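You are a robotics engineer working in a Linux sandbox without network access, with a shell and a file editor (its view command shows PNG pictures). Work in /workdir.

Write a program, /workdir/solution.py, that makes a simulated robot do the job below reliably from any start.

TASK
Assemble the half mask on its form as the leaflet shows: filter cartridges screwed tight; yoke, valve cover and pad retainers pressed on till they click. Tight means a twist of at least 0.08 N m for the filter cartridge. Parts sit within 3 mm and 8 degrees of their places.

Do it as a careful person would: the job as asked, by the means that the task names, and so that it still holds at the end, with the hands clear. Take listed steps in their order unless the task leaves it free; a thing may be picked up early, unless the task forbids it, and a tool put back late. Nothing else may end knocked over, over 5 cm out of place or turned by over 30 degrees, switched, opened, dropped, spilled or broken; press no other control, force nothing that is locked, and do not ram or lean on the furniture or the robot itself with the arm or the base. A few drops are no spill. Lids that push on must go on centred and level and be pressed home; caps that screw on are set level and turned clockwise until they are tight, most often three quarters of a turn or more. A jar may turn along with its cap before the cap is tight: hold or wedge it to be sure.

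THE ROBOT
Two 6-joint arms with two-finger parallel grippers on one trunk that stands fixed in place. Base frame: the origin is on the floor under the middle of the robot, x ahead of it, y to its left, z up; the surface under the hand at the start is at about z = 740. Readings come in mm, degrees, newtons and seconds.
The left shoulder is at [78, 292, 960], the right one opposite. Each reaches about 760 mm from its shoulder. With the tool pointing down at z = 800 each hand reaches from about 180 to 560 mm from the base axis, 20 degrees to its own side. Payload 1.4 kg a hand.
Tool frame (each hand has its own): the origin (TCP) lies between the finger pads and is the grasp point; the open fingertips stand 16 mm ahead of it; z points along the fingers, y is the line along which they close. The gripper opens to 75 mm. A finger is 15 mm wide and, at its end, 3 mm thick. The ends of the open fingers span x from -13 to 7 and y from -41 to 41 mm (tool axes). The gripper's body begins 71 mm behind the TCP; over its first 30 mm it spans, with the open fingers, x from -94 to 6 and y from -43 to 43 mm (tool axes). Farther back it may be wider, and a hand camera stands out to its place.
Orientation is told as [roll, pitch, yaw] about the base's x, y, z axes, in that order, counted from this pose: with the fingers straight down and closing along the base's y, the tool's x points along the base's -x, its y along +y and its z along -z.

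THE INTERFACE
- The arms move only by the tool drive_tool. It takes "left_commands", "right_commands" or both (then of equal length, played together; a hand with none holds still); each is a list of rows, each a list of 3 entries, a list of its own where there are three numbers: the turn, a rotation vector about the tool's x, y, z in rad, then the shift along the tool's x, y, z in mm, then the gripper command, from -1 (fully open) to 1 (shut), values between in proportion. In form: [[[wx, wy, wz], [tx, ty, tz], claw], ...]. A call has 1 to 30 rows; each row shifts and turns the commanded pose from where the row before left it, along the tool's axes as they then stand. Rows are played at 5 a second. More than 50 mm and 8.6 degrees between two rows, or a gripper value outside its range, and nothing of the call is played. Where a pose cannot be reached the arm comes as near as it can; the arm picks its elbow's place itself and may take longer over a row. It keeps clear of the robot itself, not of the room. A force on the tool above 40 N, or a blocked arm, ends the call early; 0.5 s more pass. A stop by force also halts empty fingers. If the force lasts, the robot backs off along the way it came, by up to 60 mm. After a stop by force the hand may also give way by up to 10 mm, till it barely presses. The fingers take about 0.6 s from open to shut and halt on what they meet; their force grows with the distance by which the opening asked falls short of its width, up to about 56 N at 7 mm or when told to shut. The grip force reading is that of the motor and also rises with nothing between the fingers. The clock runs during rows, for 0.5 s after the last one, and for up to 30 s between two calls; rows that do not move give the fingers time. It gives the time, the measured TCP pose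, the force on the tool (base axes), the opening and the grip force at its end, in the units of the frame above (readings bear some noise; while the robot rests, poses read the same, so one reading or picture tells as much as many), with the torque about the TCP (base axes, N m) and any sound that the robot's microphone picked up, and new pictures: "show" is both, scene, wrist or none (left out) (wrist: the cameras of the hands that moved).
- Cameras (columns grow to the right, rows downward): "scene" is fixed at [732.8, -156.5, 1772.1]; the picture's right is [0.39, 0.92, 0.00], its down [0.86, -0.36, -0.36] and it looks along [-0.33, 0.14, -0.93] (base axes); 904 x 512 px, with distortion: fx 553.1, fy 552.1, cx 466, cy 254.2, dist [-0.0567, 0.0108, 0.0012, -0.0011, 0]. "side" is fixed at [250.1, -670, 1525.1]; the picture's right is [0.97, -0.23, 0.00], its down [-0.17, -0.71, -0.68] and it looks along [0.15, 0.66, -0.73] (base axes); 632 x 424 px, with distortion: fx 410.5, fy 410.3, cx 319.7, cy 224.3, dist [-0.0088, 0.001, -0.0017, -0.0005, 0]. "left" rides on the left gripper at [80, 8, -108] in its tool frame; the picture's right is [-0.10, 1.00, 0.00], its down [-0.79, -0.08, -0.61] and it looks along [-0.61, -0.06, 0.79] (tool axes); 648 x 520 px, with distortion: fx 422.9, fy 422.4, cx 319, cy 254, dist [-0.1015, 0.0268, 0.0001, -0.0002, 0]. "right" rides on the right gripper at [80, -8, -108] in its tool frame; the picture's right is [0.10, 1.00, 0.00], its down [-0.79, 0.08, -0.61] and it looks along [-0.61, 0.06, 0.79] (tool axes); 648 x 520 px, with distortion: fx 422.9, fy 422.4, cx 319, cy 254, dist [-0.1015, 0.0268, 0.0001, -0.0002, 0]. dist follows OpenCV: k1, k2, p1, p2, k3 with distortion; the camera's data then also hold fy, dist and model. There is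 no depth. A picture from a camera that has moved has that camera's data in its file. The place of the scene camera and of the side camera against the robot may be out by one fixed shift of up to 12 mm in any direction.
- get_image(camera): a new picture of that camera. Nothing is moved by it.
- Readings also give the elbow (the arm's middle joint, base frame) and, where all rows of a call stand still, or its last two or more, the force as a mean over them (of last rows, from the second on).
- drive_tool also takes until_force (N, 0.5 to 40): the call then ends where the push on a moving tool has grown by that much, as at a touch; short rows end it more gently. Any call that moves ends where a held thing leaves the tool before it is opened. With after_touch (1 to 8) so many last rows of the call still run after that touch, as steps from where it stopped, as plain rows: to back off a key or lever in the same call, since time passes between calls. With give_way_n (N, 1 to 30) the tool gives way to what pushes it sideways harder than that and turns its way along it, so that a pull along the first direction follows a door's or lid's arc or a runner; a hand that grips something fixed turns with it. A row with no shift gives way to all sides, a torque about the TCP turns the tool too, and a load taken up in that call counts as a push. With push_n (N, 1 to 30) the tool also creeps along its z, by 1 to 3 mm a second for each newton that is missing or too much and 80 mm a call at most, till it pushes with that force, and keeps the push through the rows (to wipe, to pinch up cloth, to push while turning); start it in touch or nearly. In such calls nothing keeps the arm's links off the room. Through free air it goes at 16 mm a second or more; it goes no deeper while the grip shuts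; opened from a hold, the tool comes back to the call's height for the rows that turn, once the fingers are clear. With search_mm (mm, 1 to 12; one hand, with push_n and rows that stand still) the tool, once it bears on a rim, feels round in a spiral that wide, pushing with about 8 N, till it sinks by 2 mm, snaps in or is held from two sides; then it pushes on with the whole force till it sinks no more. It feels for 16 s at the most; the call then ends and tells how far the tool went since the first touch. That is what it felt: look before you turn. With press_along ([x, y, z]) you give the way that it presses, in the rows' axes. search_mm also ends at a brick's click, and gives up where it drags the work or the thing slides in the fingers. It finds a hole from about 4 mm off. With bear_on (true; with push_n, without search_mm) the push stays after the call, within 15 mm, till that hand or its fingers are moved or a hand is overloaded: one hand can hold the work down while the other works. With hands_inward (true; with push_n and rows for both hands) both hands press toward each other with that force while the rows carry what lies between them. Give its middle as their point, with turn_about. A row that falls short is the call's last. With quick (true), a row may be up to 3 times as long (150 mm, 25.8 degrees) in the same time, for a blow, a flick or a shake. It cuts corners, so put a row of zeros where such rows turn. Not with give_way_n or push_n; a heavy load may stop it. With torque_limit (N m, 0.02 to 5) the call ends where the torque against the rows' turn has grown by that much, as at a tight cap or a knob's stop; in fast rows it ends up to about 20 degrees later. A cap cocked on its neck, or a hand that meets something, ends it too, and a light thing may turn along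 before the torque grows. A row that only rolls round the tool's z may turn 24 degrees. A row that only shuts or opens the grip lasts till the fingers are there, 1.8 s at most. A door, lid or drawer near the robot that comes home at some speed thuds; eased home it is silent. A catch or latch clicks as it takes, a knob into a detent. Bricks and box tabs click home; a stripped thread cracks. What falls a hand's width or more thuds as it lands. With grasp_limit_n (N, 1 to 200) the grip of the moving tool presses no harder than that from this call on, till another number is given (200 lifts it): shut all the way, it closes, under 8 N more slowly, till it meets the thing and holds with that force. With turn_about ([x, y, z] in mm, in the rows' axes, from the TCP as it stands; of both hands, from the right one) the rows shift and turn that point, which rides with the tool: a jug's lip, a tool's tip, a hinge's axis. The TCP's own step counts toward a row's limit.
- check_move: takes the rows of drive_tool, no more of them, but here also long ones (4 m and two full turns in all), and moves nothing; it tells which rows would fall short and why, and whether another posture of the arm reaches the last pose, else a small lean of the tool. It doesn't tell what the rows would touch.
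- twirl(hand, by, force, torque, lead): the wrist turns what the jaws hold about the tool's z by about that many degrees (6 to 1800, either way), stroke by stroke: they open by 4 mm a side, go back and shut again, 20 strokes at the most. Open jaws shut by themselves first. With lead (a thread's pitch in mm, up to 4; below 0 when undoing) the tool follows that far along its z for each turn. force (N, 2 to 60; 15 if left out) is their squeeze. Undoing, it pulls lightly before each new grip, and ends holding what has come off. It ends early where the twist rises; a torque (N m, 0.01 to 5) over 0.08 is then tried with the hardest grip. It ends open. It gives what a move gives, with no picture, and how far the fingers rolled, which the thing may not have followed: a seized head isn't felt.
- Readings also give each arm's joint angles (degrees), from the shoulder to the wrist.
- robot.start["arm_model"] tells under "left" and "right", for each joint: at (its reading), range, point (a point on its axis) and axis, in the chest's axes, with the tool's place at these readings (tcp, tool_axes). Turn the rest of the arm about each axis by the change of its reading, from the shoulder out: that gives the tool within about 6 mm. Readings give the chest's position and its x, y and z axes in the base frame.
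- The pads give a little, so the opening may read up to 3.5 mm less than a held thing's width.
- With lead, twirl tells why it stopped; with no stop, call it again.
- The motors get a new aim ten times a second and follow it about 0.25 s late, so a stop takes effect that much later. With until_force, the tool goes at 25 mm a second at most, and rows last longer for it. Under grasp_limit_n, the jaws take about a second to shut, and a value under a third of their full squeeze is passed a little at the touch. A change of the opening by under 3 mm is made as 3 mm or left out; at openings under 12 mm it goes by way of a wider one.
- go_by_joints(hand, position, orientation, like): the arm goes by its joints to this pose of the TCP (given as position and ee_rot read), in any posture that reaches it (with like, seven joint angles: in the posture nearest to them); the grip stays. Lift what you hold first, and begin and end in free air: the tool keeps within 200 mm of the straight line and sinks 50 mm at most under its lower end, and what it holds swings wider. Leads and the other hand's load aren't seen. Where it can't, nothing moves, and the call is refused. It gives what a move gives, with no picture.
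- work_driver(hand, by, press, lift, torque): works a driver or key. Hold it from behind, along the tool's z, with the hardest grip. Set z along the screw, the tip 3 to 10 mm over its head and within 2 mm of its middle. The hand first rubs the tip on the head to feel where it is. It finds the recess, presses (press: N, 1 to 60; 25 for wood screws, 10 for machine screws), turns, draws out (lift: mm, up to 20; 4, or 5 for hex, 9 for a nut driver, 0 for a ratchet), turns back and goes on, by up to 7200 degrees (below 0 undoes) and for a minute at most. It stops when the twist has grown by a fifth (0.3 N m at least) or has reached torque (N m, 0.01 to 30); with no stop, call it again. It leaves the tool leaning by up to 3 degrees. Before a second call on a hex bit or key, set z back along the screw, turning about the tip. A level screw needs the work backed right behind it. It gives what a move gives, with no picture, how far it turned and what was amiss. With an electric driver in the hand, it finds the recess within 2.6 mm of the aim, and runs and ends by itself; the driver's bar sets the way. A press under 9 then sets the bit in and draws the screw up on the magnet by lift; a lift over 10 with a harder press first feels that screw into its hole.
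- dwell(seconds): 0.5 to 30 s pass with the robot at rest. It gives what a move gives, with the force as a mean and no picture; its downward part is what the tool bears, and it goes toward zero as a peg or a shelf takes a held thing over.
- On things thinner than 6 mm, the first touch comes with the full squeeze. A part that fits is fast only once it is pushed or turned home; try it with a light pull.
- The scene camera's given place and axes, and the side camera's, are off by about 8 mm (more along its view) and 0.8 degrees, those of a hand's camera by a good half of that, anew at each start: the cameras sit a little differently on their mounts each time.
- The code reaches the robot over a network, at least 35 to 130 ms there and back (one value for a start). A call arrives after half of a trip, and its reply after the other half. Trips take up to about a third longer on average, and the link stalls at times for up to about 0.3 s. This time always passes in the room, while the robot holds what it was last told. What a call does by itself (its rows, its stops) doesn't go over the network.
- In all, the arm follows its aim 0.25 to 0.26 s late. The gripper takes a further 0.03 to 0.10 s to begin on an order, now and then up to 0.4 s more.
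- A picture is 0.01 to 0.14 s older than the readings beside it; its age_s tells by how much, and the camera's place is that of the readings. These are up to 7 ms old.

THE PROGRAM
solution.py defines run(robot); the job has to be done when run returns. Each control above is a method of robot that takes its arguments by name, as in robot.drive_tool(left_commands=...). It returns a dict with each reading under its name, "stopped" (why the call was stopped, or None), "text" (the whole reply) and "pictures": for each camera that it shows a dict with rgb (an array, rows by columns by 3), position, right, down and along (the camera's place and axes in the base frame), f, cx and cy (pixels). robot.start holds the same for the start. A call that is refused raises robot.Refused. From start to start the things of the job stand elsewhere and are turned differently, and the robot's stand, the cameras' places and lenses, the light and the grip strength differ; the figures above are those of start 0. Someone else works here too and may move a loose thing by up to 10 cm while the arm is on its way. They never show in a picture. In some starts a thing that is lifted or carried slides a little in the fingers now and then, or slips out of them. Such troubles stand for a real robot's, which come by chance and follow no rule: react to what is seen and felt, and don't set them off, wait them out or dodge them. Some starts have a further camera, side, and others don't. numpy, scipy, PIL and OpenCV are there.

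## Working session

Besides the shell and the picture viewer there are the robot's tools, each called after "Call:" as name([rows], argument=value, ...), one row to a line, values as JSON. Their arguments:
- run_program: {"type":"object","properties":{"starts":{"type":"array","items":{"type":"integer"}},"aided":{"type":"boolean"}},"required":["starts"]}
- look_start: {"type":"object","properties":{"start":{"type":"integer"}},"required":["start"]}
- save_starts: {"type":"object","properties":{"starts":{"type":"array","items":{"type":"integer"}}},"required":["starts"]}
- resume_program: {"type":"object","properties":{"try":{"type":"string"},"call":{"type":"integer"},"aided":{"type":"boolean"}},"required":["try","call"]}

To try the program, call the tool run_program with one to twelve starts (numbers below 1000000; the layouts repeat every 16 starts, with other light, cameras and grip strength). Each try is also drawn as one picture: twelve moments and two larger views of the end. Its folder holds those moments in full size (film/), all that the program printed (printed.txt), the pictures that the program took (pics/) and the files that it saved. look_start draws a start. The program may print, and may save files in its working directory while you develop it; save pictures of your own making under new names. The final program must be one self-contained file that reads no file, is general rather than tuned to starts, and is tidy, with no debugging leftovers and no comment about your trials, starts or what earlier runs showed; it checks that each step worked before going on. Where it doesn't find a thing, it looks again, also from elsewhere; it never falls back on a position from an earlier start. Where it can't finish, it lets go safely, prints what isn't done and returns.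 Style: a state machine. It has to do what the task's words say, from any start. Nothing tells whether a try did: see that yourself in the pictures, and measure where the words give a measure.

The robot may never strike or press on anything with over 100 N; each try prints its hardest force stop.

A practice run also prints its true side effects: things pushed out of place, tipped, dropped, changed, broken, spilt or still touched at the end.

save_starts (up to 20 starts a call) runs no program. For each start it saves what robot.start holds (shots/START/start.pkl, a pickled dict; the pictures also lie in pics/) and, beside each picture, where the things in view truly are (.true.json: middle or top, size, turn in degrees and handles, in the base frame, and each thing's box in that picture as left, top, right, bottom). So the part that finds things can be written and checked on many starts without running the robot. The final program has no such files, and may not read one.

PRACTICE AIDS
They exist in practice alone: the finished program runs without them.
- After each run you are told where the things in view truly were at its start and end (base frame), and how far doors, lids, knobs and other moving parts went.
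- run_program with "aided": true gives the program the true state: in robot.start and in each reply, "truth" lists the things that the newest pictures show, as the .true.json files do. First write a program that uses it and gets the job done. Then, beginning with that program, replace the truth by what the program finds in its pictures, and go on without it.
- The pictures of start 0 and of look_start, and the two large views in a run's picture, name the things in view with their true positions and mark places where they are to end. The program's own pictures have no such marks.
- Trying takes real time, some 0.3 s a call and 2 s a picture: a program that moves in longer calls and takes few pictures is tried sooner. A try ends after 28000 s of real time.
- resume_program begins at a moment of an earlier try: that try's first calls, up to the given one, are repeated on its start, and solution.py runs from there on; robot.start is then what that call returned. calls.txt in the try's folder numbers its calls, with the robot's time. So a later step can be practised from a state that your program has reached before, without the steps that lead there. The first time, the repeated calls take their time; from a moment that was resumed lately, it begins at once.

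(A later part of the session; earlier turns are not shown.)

```bash
cd /workdir/dev; cat src/s90_job.py
```

```text
# ---------------------------------------------------------------- the job

def leaflet_seats(form):
    """The seats in the leaflet's order."""
    stand = Seat(FORM, None, (0, 0, 0), 0)
    stand.part = form
    mask = Seat(FACEPIECE, stand, (0, 0, PLATE[2]), 16, within=1.2)
    sides = [PORTS["left"], PORTS["right"]]
    cartridges = [Seat(CARTRIDGE, mask, (*port, 57.7), 9, rest=6, within=0.5, screwed=True) for port in sides]
    return [mask,
            Seat(YOKE, mask, (*LUG, 52), 10.1, rest=1.2, yaw=90, within=0.6, span=21, leans=tuple(range(-20, 21, 4))),
            Seat(OUTLET, mask, (*PORTS["chin"], 62.6), 4.1),
            *[Seat(INLET, mask, (*port, 62.6), 4.1) for port in sides],
            Seat(COVER, mask, (*PORTS["chin"], 58.4), 8.3, rest=1.2, span=10),
            *cartridges,
            *[Seat(PAD, cartridge, (0, 0, 32), 4, within=0.8) for cartridge in cartridges],
            *[Seat(RETAINER, cartridge, (0, 0, 31.8), 5, rest=1.2, span=10) for cartridge in cartridges]]


State = enum.Enum("State", "SURVEY CALIBRATE CHOOSE DRAG FETCH STAGE OFFER INSPECT PRESS SCREW RECOVER FINISH END")


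class Job:
    """The state machine. Each state is a method that gives the next state; a Trouble leads to RECOVER."""

    PATIENCE = 8

    def __init__(self, robot):
        self.robot = robot
        self.bench = Bench(robot, [FORM, LEAFLET, FACEPIECE, YOKE, OUTLET, INLET, INLET, COVER] + 2 * [CARTRIDGE, PAD, RETAINER])
        self.seats = leaflet_seats(self.bench.all(FORM)[0])
        self.state, self.calibrated = State.SURVEY, False
        self.arm, self.thing, self.carry, self.clicked = None, None, None, False

    @property
    def seat(self):
        return next((seat for seat in self.seats if not seat.done), None)

    def step(self):
        try:
            self.state = getattr(self, self.state.name.lower())()
        except (Trouble, self.robot.Refused) as trouble:
            print(f"{self.state.name}: {trouble}")
            if self.state is State.FINISH:
                self.state = State.END
            elif self.seat is None or self.seat.troubles >= self.PATIENCE:
                self.state = State.FINISH
            else:
                self.seat.troubles += 1
                self.state = State.RECOVER

    # ---- finding the parts

    def survey(self):
        self.bench.survey([kind for kind in (FORM, self.seat.kind) if not self.bench.all(kind, "fixed") or kind is not FORM])
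        if not self.bench.all(FORM, "fixed"):
            raise Trouble("the form is not to be seen")
        return State.CHOOSE if self.calibrated else State.CALIBRATE

    def calibrate(self):
        """Each hand looks at the form from several sides, which tells its camera's place and its joints' offsets."""
        bench, form = self.bench, self.bench.all(FORM)[0]
        for arm in bench.arms.values():
            found = 0
            for turn, distance in ((0, 290), (-35, 270), (35, 250)):
                view = bench.look_at(arm, raised(form.place, 20)[:3, 3], turn, distance)
                found += bool(view and form in bench.see_all(arm, view))
            if not found:
                raise Trouble("the form is not where it seemed to be")
        self.calibrated = True
        return State.CHOOSE

    def choose(self):
        seat = self.seat
        if seat is None:
            return State.FINISH
        if seat.part:
            return State.INSPECT
        plans = [(plan_carry(self.bench, thing, seat), thing) for thing in self.bench.all(seat.kind, "loose")]
        if not plans:
            raise Trouble(f"no {seat.kind.name} is to be seen")
        self.carry, self.thing = max(plans, key=lambda plan: plan[0].score)
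        if self.carry.score < -90:
            return State.DRAG
        self.arm = self.bench.use(self.carry.arm)
        return State.FETCH

    # ---- carrying

    def find_again(self):
        """See the chosen part from nearby; tells whether it still lies as it was planned for."""
        thing, planned = self.thing, self.thing.place
        if not self.bench.see_anew(self.arm, self.arm.view(), thing):
            self.bench.mirages.append((thing.kind, thing.place[:3, 3]))
            thing.state = "missing"
            raise Trouble(f"the {thing.kind.name} is not where it was")
        return np.all(np.less(apart(planned, thing.place), 6))

    def drag(self):
        """Draw a part that no grip reaches over the table, with the shut fingertips behind it."""
        bench, thing = self.bench, self.thing
        arm, T, shift = plan_drag(bench, thing)
        self.arm, touch = bench.use(arm), inv(thing.place) @ T
        arm.grip(75)
        bench.approach(arm, T, thing.kind.height + 35)
        if not self.find_again():
            return State.CHOOSE
        T = thing.place @ touch
        arm.grip(0, grasp_limit_n=10)
        arm.settle(raised(T, thing.kind.height + 2), TIP, 1.5, 2.5, tries=3)
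        for goal, speed in ((T, 3), (moved(T, shift), 5), (moved(T, shift - 8 * unit(shift)), 3)):
            arm.move(goal, speed, free=False)
        arm.move(raised(arm.seen_tool(), 25), speed=6)
        thing.state = "missing"
        self.seat.troubles += 1
        return State.SURVEY if self.seat.troubles < self.PATIENCE else State.FINISH

    def fetch(self):
        bench, arm, thing = self.bench, self.arm, self.thing
        kind = thing.kind
        grip, width, over = kind.grips[self.carry.grip], kind.widths[self.carry.grip], kind.height - kind.level
        arm.grip(opening(width))
        bench.approach(arm, thing.place @ grip, over + 45)
        if not self.find_again():
            return State.CHOOSE
        for height in (over + 8, 0, 0, 0, 0):
            if apart(arm.seen_tool(), thing.place @ grip)[0] < 1.5:
                break
            arm.settle(raised(thing.place @ grip, height), within=2.5 if height else 1.0, level=3.0 if height else 1.3, tries=4)
            thing.loosen(0.3)
            if not bench.see(arm, arm.view(), thing) and height:
                raise Trouble(f"the {kind.name} is not where it was")
        if kind.ledge:
            arm.grip(width + 3)
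            arm.move(raised(thing.place @ grip, -kind.ledge), speed=2, free=False)
        arm.take(thing, grip, width)
        arm.move(raised(arm.seen_tool(), 25), speed=8)
        bench.see_load(arm, arm.view())
        return State.OFFER if self.carry.spot is None else State.STAGE

    def stage(self):
        """Set the held part down on the table, where it can be gripped anew."""
        bench, arm, thing, spot = self.bench, self.arm, self.arm.load, self.carry.spot
        rest = plan_rest(bench, arm, spot)
        if rest is None:
            raise Trouble(f"the {thing.kind.name} cannot be set down")
        bench.approach(arm, rest @ inv(arm.in_hand), 22)
        bench.see_load(arm, arm.view())
        arm.move(raised(rest, -4) @ inv(arm.in_hand), speed=3, free=False)
        place = arm.seen_tool() @ arm.in_hand
        arm.relax()
        arm.let_go(16)
        thing.stands(upright((*place[:2, 3], bench.room.table), yaw_of(place)), 2.5)
        arm.move(raised(arm.seen_tool(), 28), speed=5)
        bench.see_anew(arm, arm.view(), thing)
        return State.CHOOSE

    def sight(self, sunk=False):
        """The held part's pose against its seat, both from one picture. A sunk part may be hidden, and so may the form."""
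        bench, arm, seat = self.bench, self.arm, self.seat
        for _ in range(3):
            view = arm.view()
            base, load = bench.see(arm, view, seat.base.part), bench.see_load(arm, view)
            if (base or seat.base.kind is FORM) and (load or sunk):
                return inv(seat.place) @ arm.seen_tool() @ arm.in_hand
            seat.base.part.loosen(2, 3 if seat.screwed else 0.5)
        raise Trouble(f"the {seat.kind.name} or its seat is not to be seen")

    def align(self, stance, height):
        """Bring the held part to rest right over its seat. A cartridge that its thread has caught meanwhile stays there."""
        arm, seat = self.arm, self.seat
        for tries in range(9):
            arm.settle(raised(seat.place, height) @ stance @ inv(arm.in_hand), arm.in_hand[:3, 3], seat.within, 2.0)
            miss = self.sight()[:3, 3] - height * Z
            if seat.screwed and miss[2] < seat.mouth - height:
                return arm.move(raised(arm.seen_tool(), -12), speed=3, free=False)
            if np.hypot(*miss[:2]) < seat.within + 0.04 * tries and abs(miss[2]) < 2.8:
                return
        raise Trouble(f"the {seat.kind.name} does not come to rest over its seat")

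    def lower(self, stance):
        """Come down on the seat; tells whether the part went in. One that snaps on may feel for its way."""
        arm, seat = self.arm, self.seat
        sunk = min(seat.mouth - 2.0, seat.rest + 4 + 0.25 * lean_of(stance))
        arm.move(raised(seat.place, seat.rest - 2.5) @ stance @ inv(arm.in_hand), speed=3, free=False)
        lie = self.sight(sunk=True)
        if lie[2, 3] > sunk and seat.span:
            arm.feel_for_seat()
            lie = self.sight(sunk=True)
            if sunk < lie[2, 3] < seat.mouth - 2:
                arm.move(raised(arm.seen_tool(), seat.rest - lie[2, 3]), speed=2, free=False)
                lie = self.sight(sunk=True)
        return lie[2, 3] < sunk

    def offer(self):
        """Put the held part on its seat. A cartridge is let go just over its thread, which would else catch it with a jolt."""
        bench, arm, seat = self.bench, self.arm, self.seat
        stance = plan_stance(bench, arm, seat.place, [seat.base.part], seat.leans)
        if stance is None:
            raise Trouble(f"the {seat.kind.name} lies badly in the hand")
        seat.base.part.loosen(0.5, 0.2)
        bench.approach(arm, seat.place @ stance @ inv(arm.in_hand), seat.mouth + 20)
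        if seat.screwed:
            arm.grip(0, grasp_limit_n=10)
        self.sight()
        arm.heard = ""
        for _ in range(6):
            self.align(stance, seat.mouth + (7.5 if seat.screwed else 5))
            if seat.screwed:
                break
            if self.lower(stance):
                break
            arm.move(raised(arm.seen_tool(), 12), speed=4)
        else:
            raise Trouble(f"the {seat.kind.name} does not go on")
        for _ in range(3 * (seat.kind is PAD)):
            sunk = seat.mouth + 0.5 - apply(inv(seat.place) @ arm.seen_tool(), TIP)[2]
            if sunk > 0:
                arm.move(raised(arm.seen_tool(), sunk + 0.6), speed=1.5, free=False)
        seat.part = arm.load
        if not seat.screwed:
            arm.relax()
        arm.let_go(5 if seat.screwed or seat.kind.softness else 11)
        seat.part.stands(raised(seat.place, seat.rest), 1, 2, "fixed")
        if seat.screwed:
            arm.grip(68)
        arm.move(raised(arm.seen_tool(), 25), speed=4)
        self.clicked = "snap" in arm.heard
        return State.INSPECT

    # ---- checking and fastening

    def measure(self, seat, arm, view):
        """A placed part's offset from its seat, both from one picture; None if either does not show."""
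        seat.base.part.loosen(0.5, 0.2)
        seat.part.stands(raised(seat.place, seat.rest / 2), 1.5, 1 + seat.rest / 2, "fixed")
        base, part = self.bench.see(arm, view, seat.base.part), self.bench.see(arm, view, seat.part)
        return inv(base.T @ seat.local) @ part.T if base and part else None

    def seated(self, height):
        """Whether the part is seen on its seat, at most that high over it; if it is not, the hand looks from elsewhere too."""
        arm, seat = self.arm, self.seat
        for turn in (None, 0, 35, -35):
            view = arm.view() if turn is None else self.bench.look_at(arm, seat.place[:3, 3], turn, 210)
            lie = view and self.measure(seat, arm, view)
            if lie is not None and np.hypot(*lie[:2, 3]) < 2.5 and lie[2, 3] < height:
                return True
        return False

    def inspect(self):
        seat = self.seat
        if not self.seated(seat.rest + 2.2):
            seat.part.state, seat.part = "missing", None
            raise Trouble(f"the {seat.kind.name} is not on its seat")
        if seat.screwed or seat.span:
            return State.SCREW if seat.screwed else State.PRESS
        seat.done = True
        return State.CHOOSE

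    def press(self):
        """Push with the fingertips, ever harder, till the part clicks."""
        bench, seat = self.bench, self.seat
        part, height = seat.part, seat.kind.height + seat.rest
        arm, axes = plan_push(bench, apply(seat.place, Z * height), seat.span, [seat.base.part] + [s.part for s in self.seats if s.base is seat.base],
                              yaw_of(seat.base.part.place) if seat.kind.period else None)
        self.arm = bench.use(arm)

        def at(rise):
            return pose(apply(seat.place, Z * (height + rise)) - axes @ TIP, axes)

        arm.grip(seat.span)
        bench.approach(arm, at(0), 16)
        for _ in range(2):
            if not bench.see(arm, arm.view(), seat.base.part):
                raise Trouble(f"the seat of the {seat.kind.name} is not to be seen")
            arm.settle(at(5), TIP, 1.0, 2.5)
        arm.heard = ""
        arm.move(at(-1), speed=3, free=False)
        T, force, stop = at(-1), 0, None
        way = -Z + np.tan(5 * DEG) * unit((T[:3, 3] - waist(arm.hand)) * (1, 1, 0))
        for aim in (6, 10, 13, 16, 19, 22, 25, 30, 38):
            stop, force = arm.work([(T, way * f) for f in np.linspace(force, aim, 4)[1:]], TIP), aim
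            if stop or "snap" in arm.heard or self.clicked and force > 12:
                break
        if not stop:
            arm.work([(T, way * f) for f in np.linspace(force, 0, 8)[1:]], TIP)
        arm.move(at(25))
        self.clicked |= "snap" in arm.heard
        if not self.clicked or not self.seated(2.2):
            raise Trouble(f"the {seat.kind.name} did not click home")
        seat.done = True
        return State.CHOOSE

    def screw(self):
        """Turn a cartridge clockwise, stroke by stroke, till the twist stops the hand twice at the same place."""
        bench, seat = self.bench, self.seat
        part = seat.part
        arm, tilt, first, last = plan_strokes(bench, part)
        self.arm, home = bench.use(arm), part.kind.grip(0, 0, 0, tilt)
        point = apply(inv(home), 28 * Z)

        def at(azimuth):
            return upright(part.place[:3, 3], azimuth) @ home

        def stroke():
            start = yaw_of(arm.seen_tool() @ inv(home))
            arm.grip(0, grasp_limit_n=12)
            if abs(arm.width - part.kind.widths[0] + 1.5) > 5:
                raise Trouble("the fingers did not meet the cartridge")
            azimuths = start + (last - start) * eased(int(abs(last - start) / 3.6) + 1)
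            arm.work([(at(start), -Z * force) for force in (2, 4)], point)
            stop = arm.work([(at(azimuth), -4 * Z) for azimuth in azimuths], point, torque_limit=0.25)
            end = yaw_of(arm.seen_tool() @ inv(home))
            if not stop:
                arm.work([(at(end), -Z * force) for force in (2, 0)], point)
            arm.grip(68)
            arm.follow(joints_for(arm.hand, inv(arm.drift) @ np.array([at(a) for a in end + (first - end) * eased(int(abs(first - end) / 6) + 2)])))
            return start - end, stop

        arm.grip(68)
        bench.approach(arm, at(first), 28)
        turned_by, stops = 0.0, 0
        while stops < 2:
            part.loosen(0.5, 1)
            if not bench.see(arm, arm.view(), part) or turned_by > 1300:
                raise Trouble("the cartridge does not draw down its thread")
            arm.settle(at(first), within=1.0, level=2.0, tries=3)
            angle, stop = stroke()
            turned_by, stops = turned_by + angle, (stops + 1 if angle < 25 else 1) if stop else 0
        arm.move(raised(arm.seen_tool(), 28), speed=6)
        if not self.seated(2.0):
            raise Trouble("the cartridge is stuck over its seat")
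        seat.done = True
        return State.CHOOSE

    # ---- troubles and the end

    def recover(self):
        """Back off; a part that is still in the hand goes down on the table."""
        bench = self.bench
        for arm in bench.arms.values():
            if arm.load:
                bench.back_off(arm)
                self.arm, self.carry = arm, Carry(spot=plan_spot(bench, arm))
                return State.STAGE
        if self.arm:
            self.arm.grip(min(75, self.arm.width + 12))
            bench.back_off(self.arm)
        return State.SURVEY

    def finish(self):
        for seat in self.seats:
            if not seat.done:
                print(f"Not done: the {seat.kind.name} is not fitted.")
        for arm in self.bench.arms.values():
            if arm.load:
                arm.let_go(12)
            self.bench.back_off(arm)
            self.bench.park(arm)
        return State.END


def run(robot):
    job = Job(robot)
    while job.state is not State.END:
        job.step()
```

```bash
cd /workdir/dev; cat src/s60_arm.py src/s55_things.py
```

```text
# ---------------------------------------------------------------- moving an arm

class Trouble(Exception):
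    """A step did not work out."""


def eased(n):
    """n shares from just above 0 up to 1, slow at both ends."""
    t = np.arange(1, n + 1) / n
    return t - 0.6 * np.sin(2 * np.pi * t) / (2 * np.pi)


def between(A, B, share):
    return pose(A[:3, 3] + share * (B[:3, 3] - A[:3, 3]), A[:3, :3] @ rot(share * rotvec(A[:3, :3].T @ B[:3, :3])))


def apart(A, B):
    """Distance (mm) and angle (degrees) between two poses."""
    return np.linalg.norm(A[:3, 3] - B[:3, 3]), np.linalg.norm(rotvec(A[:3, :3].T @ B[:3, :3])) / DEG


def angles_of(T):
    """A tool's roll, pitch and yaw, as the robot tells them."""
    return Rotation.from_matrix(T[:3, :3] @ DOWN.T).as_euler("xyz", degrees=True).tolist()


class Arm:
    """One arm, moved in true poses: joint offsets and friction are made up for here."""

    FRICTION = np.array([0.17, 0.33, 0.17, 0.2, 0.2, 0.2])
    MOST_BIAS = np.array([0.6 * DEG] * 3 + [3, 3, 5])

    def __init__(self, robot, readings, room, hand):
        self.robot, self.readings, self.room, self.hand = robot, readings, room, hand
        self.aim, self.aim_doubt, self.claw = self.read, self.doubt(2.0, 0.3), -1.0
        self.mount, self.views = inv(self.read) @ Picture(robot.start["pictures"][hand]).pose, 1
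        self.eye, self.eye_doubt = self.mount, spread(inv(self.mount), 0, 0, 5.0, 0.3)
        self.heard, self.drift, self.bias, self.settled = "", np.eye(4), np.zeros(6), 0
        self.load, self.held_width, self.shapes, self.in_hand, self.gripped = None, 0.0, [], np.eye(4), np.eye(4)

    def reading(self, name):
        return self.readings[f"{self.hand}_{name}"]

    @property
    def read(self):
        return pose(self.reading("position"), Rotation.from_euler("xyz", self.reading("ee_rot"), degrees=True).as_matrix() @ DOWN)

    @property
    def q(self):
        """The true joint angles."""
        q = joints_for(self.hand, self.read)
        return q + self.room.joint_error(self.hand, q)

    @property
    def tool(self):
        return chain(self.hand, self.q)[0]

    @property
    def width(self):
        return self.reading("grip_width")

    def slack(self, poses):
        """Degrees from the nearest joint limit at each true pose."""
        return slack(joints_for(self.hand, poses) - self.room.state[Map.OFFSETS[self.hand]])

    def call(self, control, **arguments):
        reply = getattr(self.robot, control)(**arguments)
        self.readings.update(reply)
        self.heard += reply.get("heard") or ""
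        if self.load and self.width < 0.6 * self.held_width:
            thing, self.load = self.load, None
            thing.state, self.aim, self.aim_doubt = "missing", self.read, self.doubt(10.0, 2.0)
            raise Trouble(f"the {thing.kind.name} slipped out of the fingers")
        return reply

    def play(self, aims, **options):
        """Send aims (in the motors' own terms) as rows; gives the reason of an early stop, if any."""
        rows = []
        for aim in aims:
            distance, angle = apart(self.aim, aim)
            self.aim_doubt = self.aim_doubt + self.doubt(0.1 * np.sqrt(distance), 0.008 * np.sqrt(distance))
            count = int(max(distance / 48, angle / 8.3)) + 1
            for T in [between(self.aim, aim, (k + 1) / count) for k in range(count)]:
                step, self.aim = inv(self.aim) @ T, T
                rows.append([rotvec(step).tolist(), step[:3, 3].tolist(), float(self.claw)])
        for first in range(0, len(rows), 30):
            reply = self.call("drive_tool", **{self.hand + "_commands": rows[first:first + 30]}, **options)
            stop = reply["stopped"] or next((key for key in reply if "out of reach" in key), None)
            if stop:
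                self.aim, self.aim_doubt = self.read, self.doubt(10.0, 2.0)
                return stop
        return None

    @staticmethod
    def doubt(shift, turn):
        return np.diag(np.repeat((turn * DEG, shift), 3) ** 2)

    def trim(self, q):
        """The motors' aim wanders off the sum of the rows: correct it by where the arm came to rest in free air."""
        T, axes, points = chain(self.hand, q)
        play = np.c_[axes, np.cross(axes, T[:3, 3] - points)].T * DEG * (0.1, 0.13, 0.15, 0.15, 0.15, 0.2)
        weight = np.linalg.inv(self.aim_doubt + play @ play.T + self.doubt(0.45, 0.04))
        miss = difference(self.read, T)
        miss *= min(1.0, 6 / np.sqrt(miss @ weight @ miss + 1e-9))
        self.aim = stepped(self.aim, self.aim_doubt @ weight @ miss)
        self.aim_doubt = self.aim_doubt - self.aim_doubt @ weight @ self.aim_doubt

    def leads(self, q, force, point):
        """How far (degrees) the soft joints must be led for `point` (tool frame) to push with a force."""
        T, axes, points = chain(self.hand, q)
        return np.cross(axes, apply(T, point) - points) @ force / 1000 / STIFFNESS / DEG

    def bearing(self, q):
        """The joints' lead that bears the held thing's weight."""
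        return self.leads(q, Z * self.load.kind.weight, self.in_hand[:3, 3]) if self.load else 0

    def motor_angles(self, q):
        return q - self.room.joint_error(self.hand, q - self.room.joint_error(self.hand, q))

    def motor_pose(self, angles):
        return chain(self.hand, np.clip(angles, LIMITS[:, 0] + 0.3, LIMITS[:, 1] - 0.3))[0]

    def follow(self, path, pushes=None, free=True, **options):
        """Follow true joint angles. Each joint is led by its friction while it turns, by the load, and by `pushes` (degrees).
        In free air a last rocking of the aim, within the friction, brings each joint to its place from either side."""
        now, lead, aims = joints_for(self.hand, self.read), np.zeros(6), []
        for q, push in zip(path, np.zeros_like(path) if pushes is None else pushes):
            step = self.motor_angles(q) - now
            step[np.abs(step) < 0.02] = 0
            lead, now = np.where(step == 0, lead, np.sign(step) * self.FRICTION), now + step
            aims.append(now + lead + self.bearing(q) + push)
        aims += [now + self.bearing(q) + self.FRICTION * k for k in (1, 1, -1, -1, 0)] if free else [aims[-1]] * 2
        stop = self.play([self.motor_pose(aim) for aim in aims], **options)
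        if free and stop:
            raise Trouble(f"the arm was stopped: {stop}")
        if free and slack(now) > 1:
            self.trim(now)
        return stop

    def go(self, way):
        """Follow a long way, after which the last picture's correction no longer holds."""
        self.drift, self.settled = np.eye(4), 0
        self.follow(way)

    def work(self, steps, point, **options):
        """Go through (pose, force) steps, one a row, with `point` (tool frame) pushing by that force."""
        path = joints_for(self.hand, inv(self.drift) @ np.array([T for T, _ in steps]))
        if np.isnan(path).any():
            raise Trouble("a pose is out of reach")
        return self.follow(path, [self.leads(q, force, point) for q, (_, force) in zip(path, steps)], free=False, **options)

    def seen_tool(self):
        """The tool's pose as corrected by the latest picture."""
        return self.drift @ self.tool

    def load_points(self):
        """Spheres round the held thing, in the tool frame."""
        if not self.load:
            return np.zeros((0, 4))
        x, y, length, breadth, radius, _ = self.load.kind.lumps[0]
        ring = [(x + (length + radius) * np.cos(a), y + (breadth + radius) * np.sin(a), 0) for a in np.arange(12) * np.pi / 6]
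        return np.c_[apply(self.in_hand, ring), np.zeros(12)]

    def line(self, start, end, speed):
        """Joint angles along the straight way between two poses, about `speed` mm a row apart."""
        distance, angle = apart(start, end)
        return joints_for(self.hand, np.array([between(start, end, s) for s in eased(int(max(distance, 6 * angle) / speed * 1.3) + 1)]))

    def move(self, T, speed=15.0, **options):
        path = self.line(self.tool, inv(self.drift) @ T, speed)
        if np.isnan(path).any():
            raise Trouble("a pose is out of reach")
        return self.follow(path, **options)

    def jump(self, T):
        """A short move in free air, given to the joints as an absolute aim; it repeats better than rows do."""
        q = joints_for(self.hand, inv(self.drift) @ T)
        if np.isnan(q).any():
            raise Trouble("a pose is out of reach")
        wanted = self.motor_angles(q)
        aim = self.motor_pose(wanted + np.tanh((wanted - joints_for(self.hand, self.read)) / 0.3) * self.FRICTION + self.bearing(q))
        sent = stepped(aim, self.bias)
        try:
            reply = self.call("go_by_joints", hand=self.hand, position=sent[:3, 3].tolist(), orientation=angles_of(sent),
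                              like=self.reading("joint angles"))
        except self.robot.Refused:
            return self.move(T, speed=4)
        if reply["stopped"] or apart(self.seen_tool(), T)[0] > 11:
            self.aim, self.aim_doubt, self.bias = self.read, self.doubt(10.0, 2.0), np.zeros(6)
            raise Trouble("something is in the hand's way")
        self.aim, self.aim_doubt = aim, self.doubt(0.6, 0.1)

    def settle(self, T, point=TIP, within=0.6, level=1.5, tries=8):
        """Come to rest at a pose from a little above, again and again till `point` (tool frame) is near enough to its place."""
        miss = self.seen_tool()[:3, 3] - T[:3, 3]
        if miss[2] > 10 and np.hypot(*miss[:2]) > 2.5:
            self.move(raised(T, miss[2]), speed=3)
        if miss[2] > 18:
            self.move(raised(T, 9), speed=7)
        for _ in range(tries):
            self.jump(raised(T, 5))
            self.jump(T)
            self.settled += 1
            self.bias = np.clip(self.bias - difference(self.seen_tool(), T) / min(self.settled + 0.3, 4), -self.MOST_BIAS, self.MOST_BIAS)
            miss = apply(self.seen_tool(), point) - apply(T, point)
            if np.hypot(*miss[:2]) < within and abs(miss[2]) < level or miss[2] < -7:
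                return

    def grip(self, width, **options):
        """Set the opening (mm) without moving the arm."""
        self.claw = float(np.clip(1 - 2 * width / 75.5, -1, 1))
        for _ in range(3):
            if not self.play([self.aim] * 3, **options):
                break

    def relax(self):
        """Set the aim right where the arm is, so that it neither presses nor creeps."""
        now = joints_for(self.hand, self.read)
        self.play([self.motor_pose(now + self.bearing(now))])

    def feel_for_seat(self):
        """Let the held part, which bears on a rim, feel round for its way down."""
        self.play([self.aim] * 3, push_n=6, search_mm=3, press_along=(-Z @ self.seen_tool()[:3, :3]).tolist())
        self.aim, self.aim_doubt = self.read, self.doubt(10.0, 2.0)
        self.jump(self.seen_tool())

    def take(self, thing, grip, width):
        """Shut the fingers on a thing that stands between them."""
        kind, in_hand = thing.kind, inv(self.seen_tool()) @ thing.place
        self.relax()
        self.grip(0, grasp_limit_n=kind.squeeze)
        if not (1 - kind.softness) * width - 5 < self.width < width + 4:
            raise Trouble(f"the fingers met the {kind.name} badly, at {self.width:.0f} mm")
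        in_hand[1, 3] = inv(grip)[1, 3]
        self.load, self.held_width, self.in_hand, self.gripped, thing.state = thing, self.width, in_hand, in_hand, "held"
        self.shapes = [kind.shape.squashed(in_hand[1, :3], share) for share in np.arange(1, 0.999 - kind.softness, -0.025)]

    def let_go(self, play):
        """Open by `play` mm more than the held thing's own width; fingers that jam inside a rim rise out of it."""
        width, self.load = min(self.width / (1 - self.load.kind.softness) + play, 75), None
        for _ in range(3):
            self.grip(width)
            if self.width > width - 4:
                return
            self.grip(self.width - 3.5)
            self.move(raised(self.seen_tool(), 2.5), speed=1.5, free=False)

    def view(self):
        """A new picture from this hand. Its camera's place is steadier than the pose reading, and replaces it."""
        picture = Picture(self.call("get_image", camera=self.hand)["pictures"][self.hand])
        self.views += 1
        self.mount = stepped(self.mount, difference(inv(self.read) @ picture.pose, self.mount) / self.views)
        read = picture.pose @ inv(self.mount)
        self.readings.update({self.hand + "_position": read[:3, 3], self.hand + "_ee_rot": angles_of(read)})
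        picture.hand, picture.q = self.hand, joints_for(self.hand, read)
        if self.width > 60 and np.trace(self.eye_doubt[3:, 3:]) > 0.02:
            self.find_eye(picture)
        picture.mask_hand(self.eye, self.width)
        return picture

    def find_eye(self, picture):
        """Place the camera on the hand by the outline of the open fingers."""
        unknown = np.trace(self.eye_doubt[3:, 3:]) > 9
        fit = Fit(picture, fingers_shape(self.hand, self.width), inv(self.eye), self.eye_doubt,
                  search=56 * unknown, reaches=(20, 12, 7, 4, 3) if unknown else (4, 3))
        if fit.score > 0.7:
            self.eye, self.eye_doubt = inv(fit.T), fit.covariance
        return fit


# ---------------------------------------------------------------- things, grips and obstacles

def raised(T, height):
    return moved(T, Z * height)


def leaning(azimuth, tilt):
    """Tool axes that point `tilt` degrees off the vertical toward `azimuth` and close level."""
    return rot(Z * azimuth * DEG) @ rot(-Y * tilt * DEG) @ DOWN


class Kind:
    """A sort of part. `holds` are (x, y, width, azimuths, cost); the fingertips go `level` mm over its foot."""

    TILTS = np.r_[np.arange(-25, 45, 3.0), np.arange(46.5, 61, 1.5)]
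    AROUND = np.arange(-180, 180, 7.5)

    def __init__(self, name, shape, radius, height, width=0.0, level=0.0, ledge=0.0, squeeze=20.0, period=0.0, softness=0.0, weight=0.0, holds=None, lumps=None):
        self.name, self.shape, self.radius, self.height, self.ledge = name, shape, radius, height, ledge
        self.level, self.squeeze, self.period, self.softness, self.weight = level, squeeze, period, softness, weight
        self.lumps = np.array(lumps or [(0, 0, 0, 0, radius, height)], float)
        self.grips, self.tilts, self.widths, self.costs = map(np.array, zip(*[
            (self.grip(x, y, azimuth, tilt, span), tilt, span, cost(azimuth) + 0.4 * max(tilt - 45, 0))
            for x, y, span, azimuths, cost in holds or [(0, 0, width, self.AROUND, lambda azimuth: 0)]
            for azimuth in azimuths for tilt in self.TILTS]))

    def grip(self, x, y, azimuth, tilt, width=0.0):
        """The tool's pose in the part's frame, with the fingers' lowest corner just short of (x, y).
        The flattest grips, which serve to reach far, take the part higher up and nearer to the robot."""
        R, stretch = leaning(azimuth, tilt), np.clip((tilt - 45) / 8, 0, 1)
        corner = TIP if tilt >= 0 else TIP - 13.4 * X
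        short = np.clip((45 - tilt) / 10, 0, 5) + 0.18 * width * stretch if tilt >= 0 else -4.0
        level = self.level + stretch * max(0.72 * self.height - 2.5 - self.level, 0)
        return pose((x, y, level) - R @ corner - short * rot(Z * azimuth * DEG)[:, 0], R)

    def lumps_at(self, T):
        """Rounded boxes that stand for this part at a pose: x, y, yaw, half length, half width, radius, top."""
        middles = apply(T, np.c_[self.lumps[:, :2], self.lumps[:, 5]])
        return np.c_[middles[:, :2], np.full(len(middles), yaw_of(T)), self.lumps[:, 2:5], middles[:, 2]]


def port_hold(x, y):
    """Fingers on a port bear the facepiece best where they close along the line to its middle."""
    return x, y, 30.7, Kind.AROUND, lambda azimuth: 10 * abs(np.cos(np.arctan2(y, x) - azimuth * DEG)) ** 2


FORM = Kind("form", form_shape(), 128, 46, period=360, lumps=[(0, 0, *PLATE[:2], 0, 10), (-8, 0, 0, 0, 54, 46), (20, 0, 0, 0, 42, 46)])
LEAFLET = Kind("leaflet", leaflet_shape(), 220, 260, period=360, lumps=[(12 * k + 80, 0, 80, 212, 0, 21.7 * (k + 1)) for k in range(12)])
FACEPIECE = Kind("facepiece", facepiece_shape(), 67, 67, level=63, ledge=7, squeeze=45, period=360, weight=0.7,
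                 holds=[port_hold(*at) for at in PORTS.values()],
                 lumps=[(-8, 0, 0, 0, 60, 42), (20, 0, 0, 0, 47, 42), (-8, 0, 0, 0, 50, 56), (18, 0, 0, 0, 40, 56), (*LUG, 3.3, 7.7, 0, 62)]
                 + [(*at, 0, 0, radius, top) for at in PORTS.values() for radius, top in ((19, 58.6), (15.4, 67))])
YOKE = Kind("yoke", yoke_shape(), 47, 12, level=3.5, squeeze=35, period=180, lumps=[(0, 0, 46, 10, 0, 12)],
            holds=[(x * end, 0, width, (90 + 90 * end,), lambda azimuth, cost=cost: cost)
                   for end in (-1, 1) for x, width, cost in ((0, 14.7, 0), (24, 11.5, 4), (41, 19.8, 9))])
OUTLET = Kind("outlet valve", valve_shape("orange"), 10.5, 16, width=9, level=8, squeeze=20, softness=0.25)
INLET = Kind("inlet valve", valve_shape("yellow"), 10.5, 16, width=9, level=8, squeeze=20, softness=0.25)
COVER = Kind("valve cover", can_shape(18.9, 24.85, 0.1, "dark", (15.34,)), 19, 25, width=38, level=11, squeeze=25)
CARTRIDGE = Kind("cartridge", cartridge_shape(), 29, 36, width=57.5, level=20, squeeze=25, weight=0.5)
PAD = Kind("dust pad", can_shape(22, 9.8, 0.4, "any"), 22, 10, width=44, level=6.3, squeeze=8, softness=0.35)
RETAINER = Kind("retainer", can_shape(29.5, 13.4, 0.2, "blue", (26.25, 13.7, 12.0)), 29.5, 13.5, width=59, level=4, squeeze=20)


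class Thing:
    """One part: where it stands, and whether it is missing, loose, held or fixed."""

    def __init__(self, kind, room):
        self.kind, self.room, self.slot, self.state = kind, room, room.add(), "missing"

    def stands(self, T, doubt, lift=0.3, state="loose"):
        self.state = state
        self.room.put(self.slot, T if self.kind.period else pose(T[:3, 3]), (doubt, doubt, lift, 0.8 * doubt * bool(self.kind.period)))

    def loosen(self, doubt, lift=0.0):
        self.room.loosen(self.slot, (doubt, doubt, lift, 0.8 * doubt * bool(self.kind.period)))

    @property
    def place(self):
        return self.room.place(self.slot)

    @property
    def standing(self):
        return self.state in ("loose", "fixed")


def hand_points(hand, width):
    """Spheres (x, y, z, radius) on the hand's outside, in the tool frame."""
    points = []
    for side in (-1, 1):
        c = finger_corners(width, side)
        for a, b, n in ((4, 8, 10), (3, 2, 4), (2, 1, 4), (4, 5, 3), (5, 6, 8)):
            points += [(*p, 0) for p in np.linspace(c[a], c[b], n)]
        points += [(x, side * y, z, 3) for x in (4, -44, -91) for y, z in ((max(width / 2 + 22, 40), -65), (45, -98))]
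    points += [(x, y, -68, 3) for x in (4, -91) for y in (-20, 0, 20)]
    points += [(-44, 0, z, radius) for z, radius in ((-125, 38), (-166, 38), (-225, 55))]
    points += [(x, 8 * SIDE[hand], -110, radius) for x, radius in ((20, 8), (40, 8), (60, 8), (82, 15))]
    return np.array(points, float)


def arm_balls(hand, q, width):
    """Spheres that cover a whole arm, in the base frame."""
    T, _, joints = chain(hand, q)
    links = [(*p, 62) for a, b in zip(joints[1:4], joints[2:5]) for p in np.linspace(a, b, 8)]
    return np.vstack([links, [(*joints[2], 100), (*joints[4], 90)], carried(T, hand_points(hand, width)) + (0, 0, 0, 30)])


def clearances(points, lumps):
    """Distance from spheres (any leading shape, by 4) to the nearest of the lumps."""
    x, y, yaw, length, breadth, radius, top = lumps.T.astype(np.float32)
    points = points.astype(np.float32)
    dx, dy, cos, sin = points[..., :1] - x, points[..., 1:2] - y, np.cos(yaw * DEG), np.sin(yaw * DEG)
    aside = np.hypot(np.maximum(np.abs(dx * cos + dy * sin) - length, 0), np.maximum(np.abs(dy * cos - dx * sin) - breadth, 0)) - radius
    above = points[..., 2:3] - top
    distance = np.where((aside > 0) & (above > 0), np.hypot(aside, above), np.maximum(aside, above))
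    return distance.min(-1) - points[..., 3]


def carried(poses, points):
    """Spheres given in the tool frame, at each of the tool's poses."""
    centres = points[:, :3] @ np.swapaxes(poses[..., :3, :3], -1, -2) + poses[..., None, :3, 3]
    return np.concatenate([centres, np.broadcast_to(points[:, 3:], centres.shape[:-1] + (1,))], -1)
```

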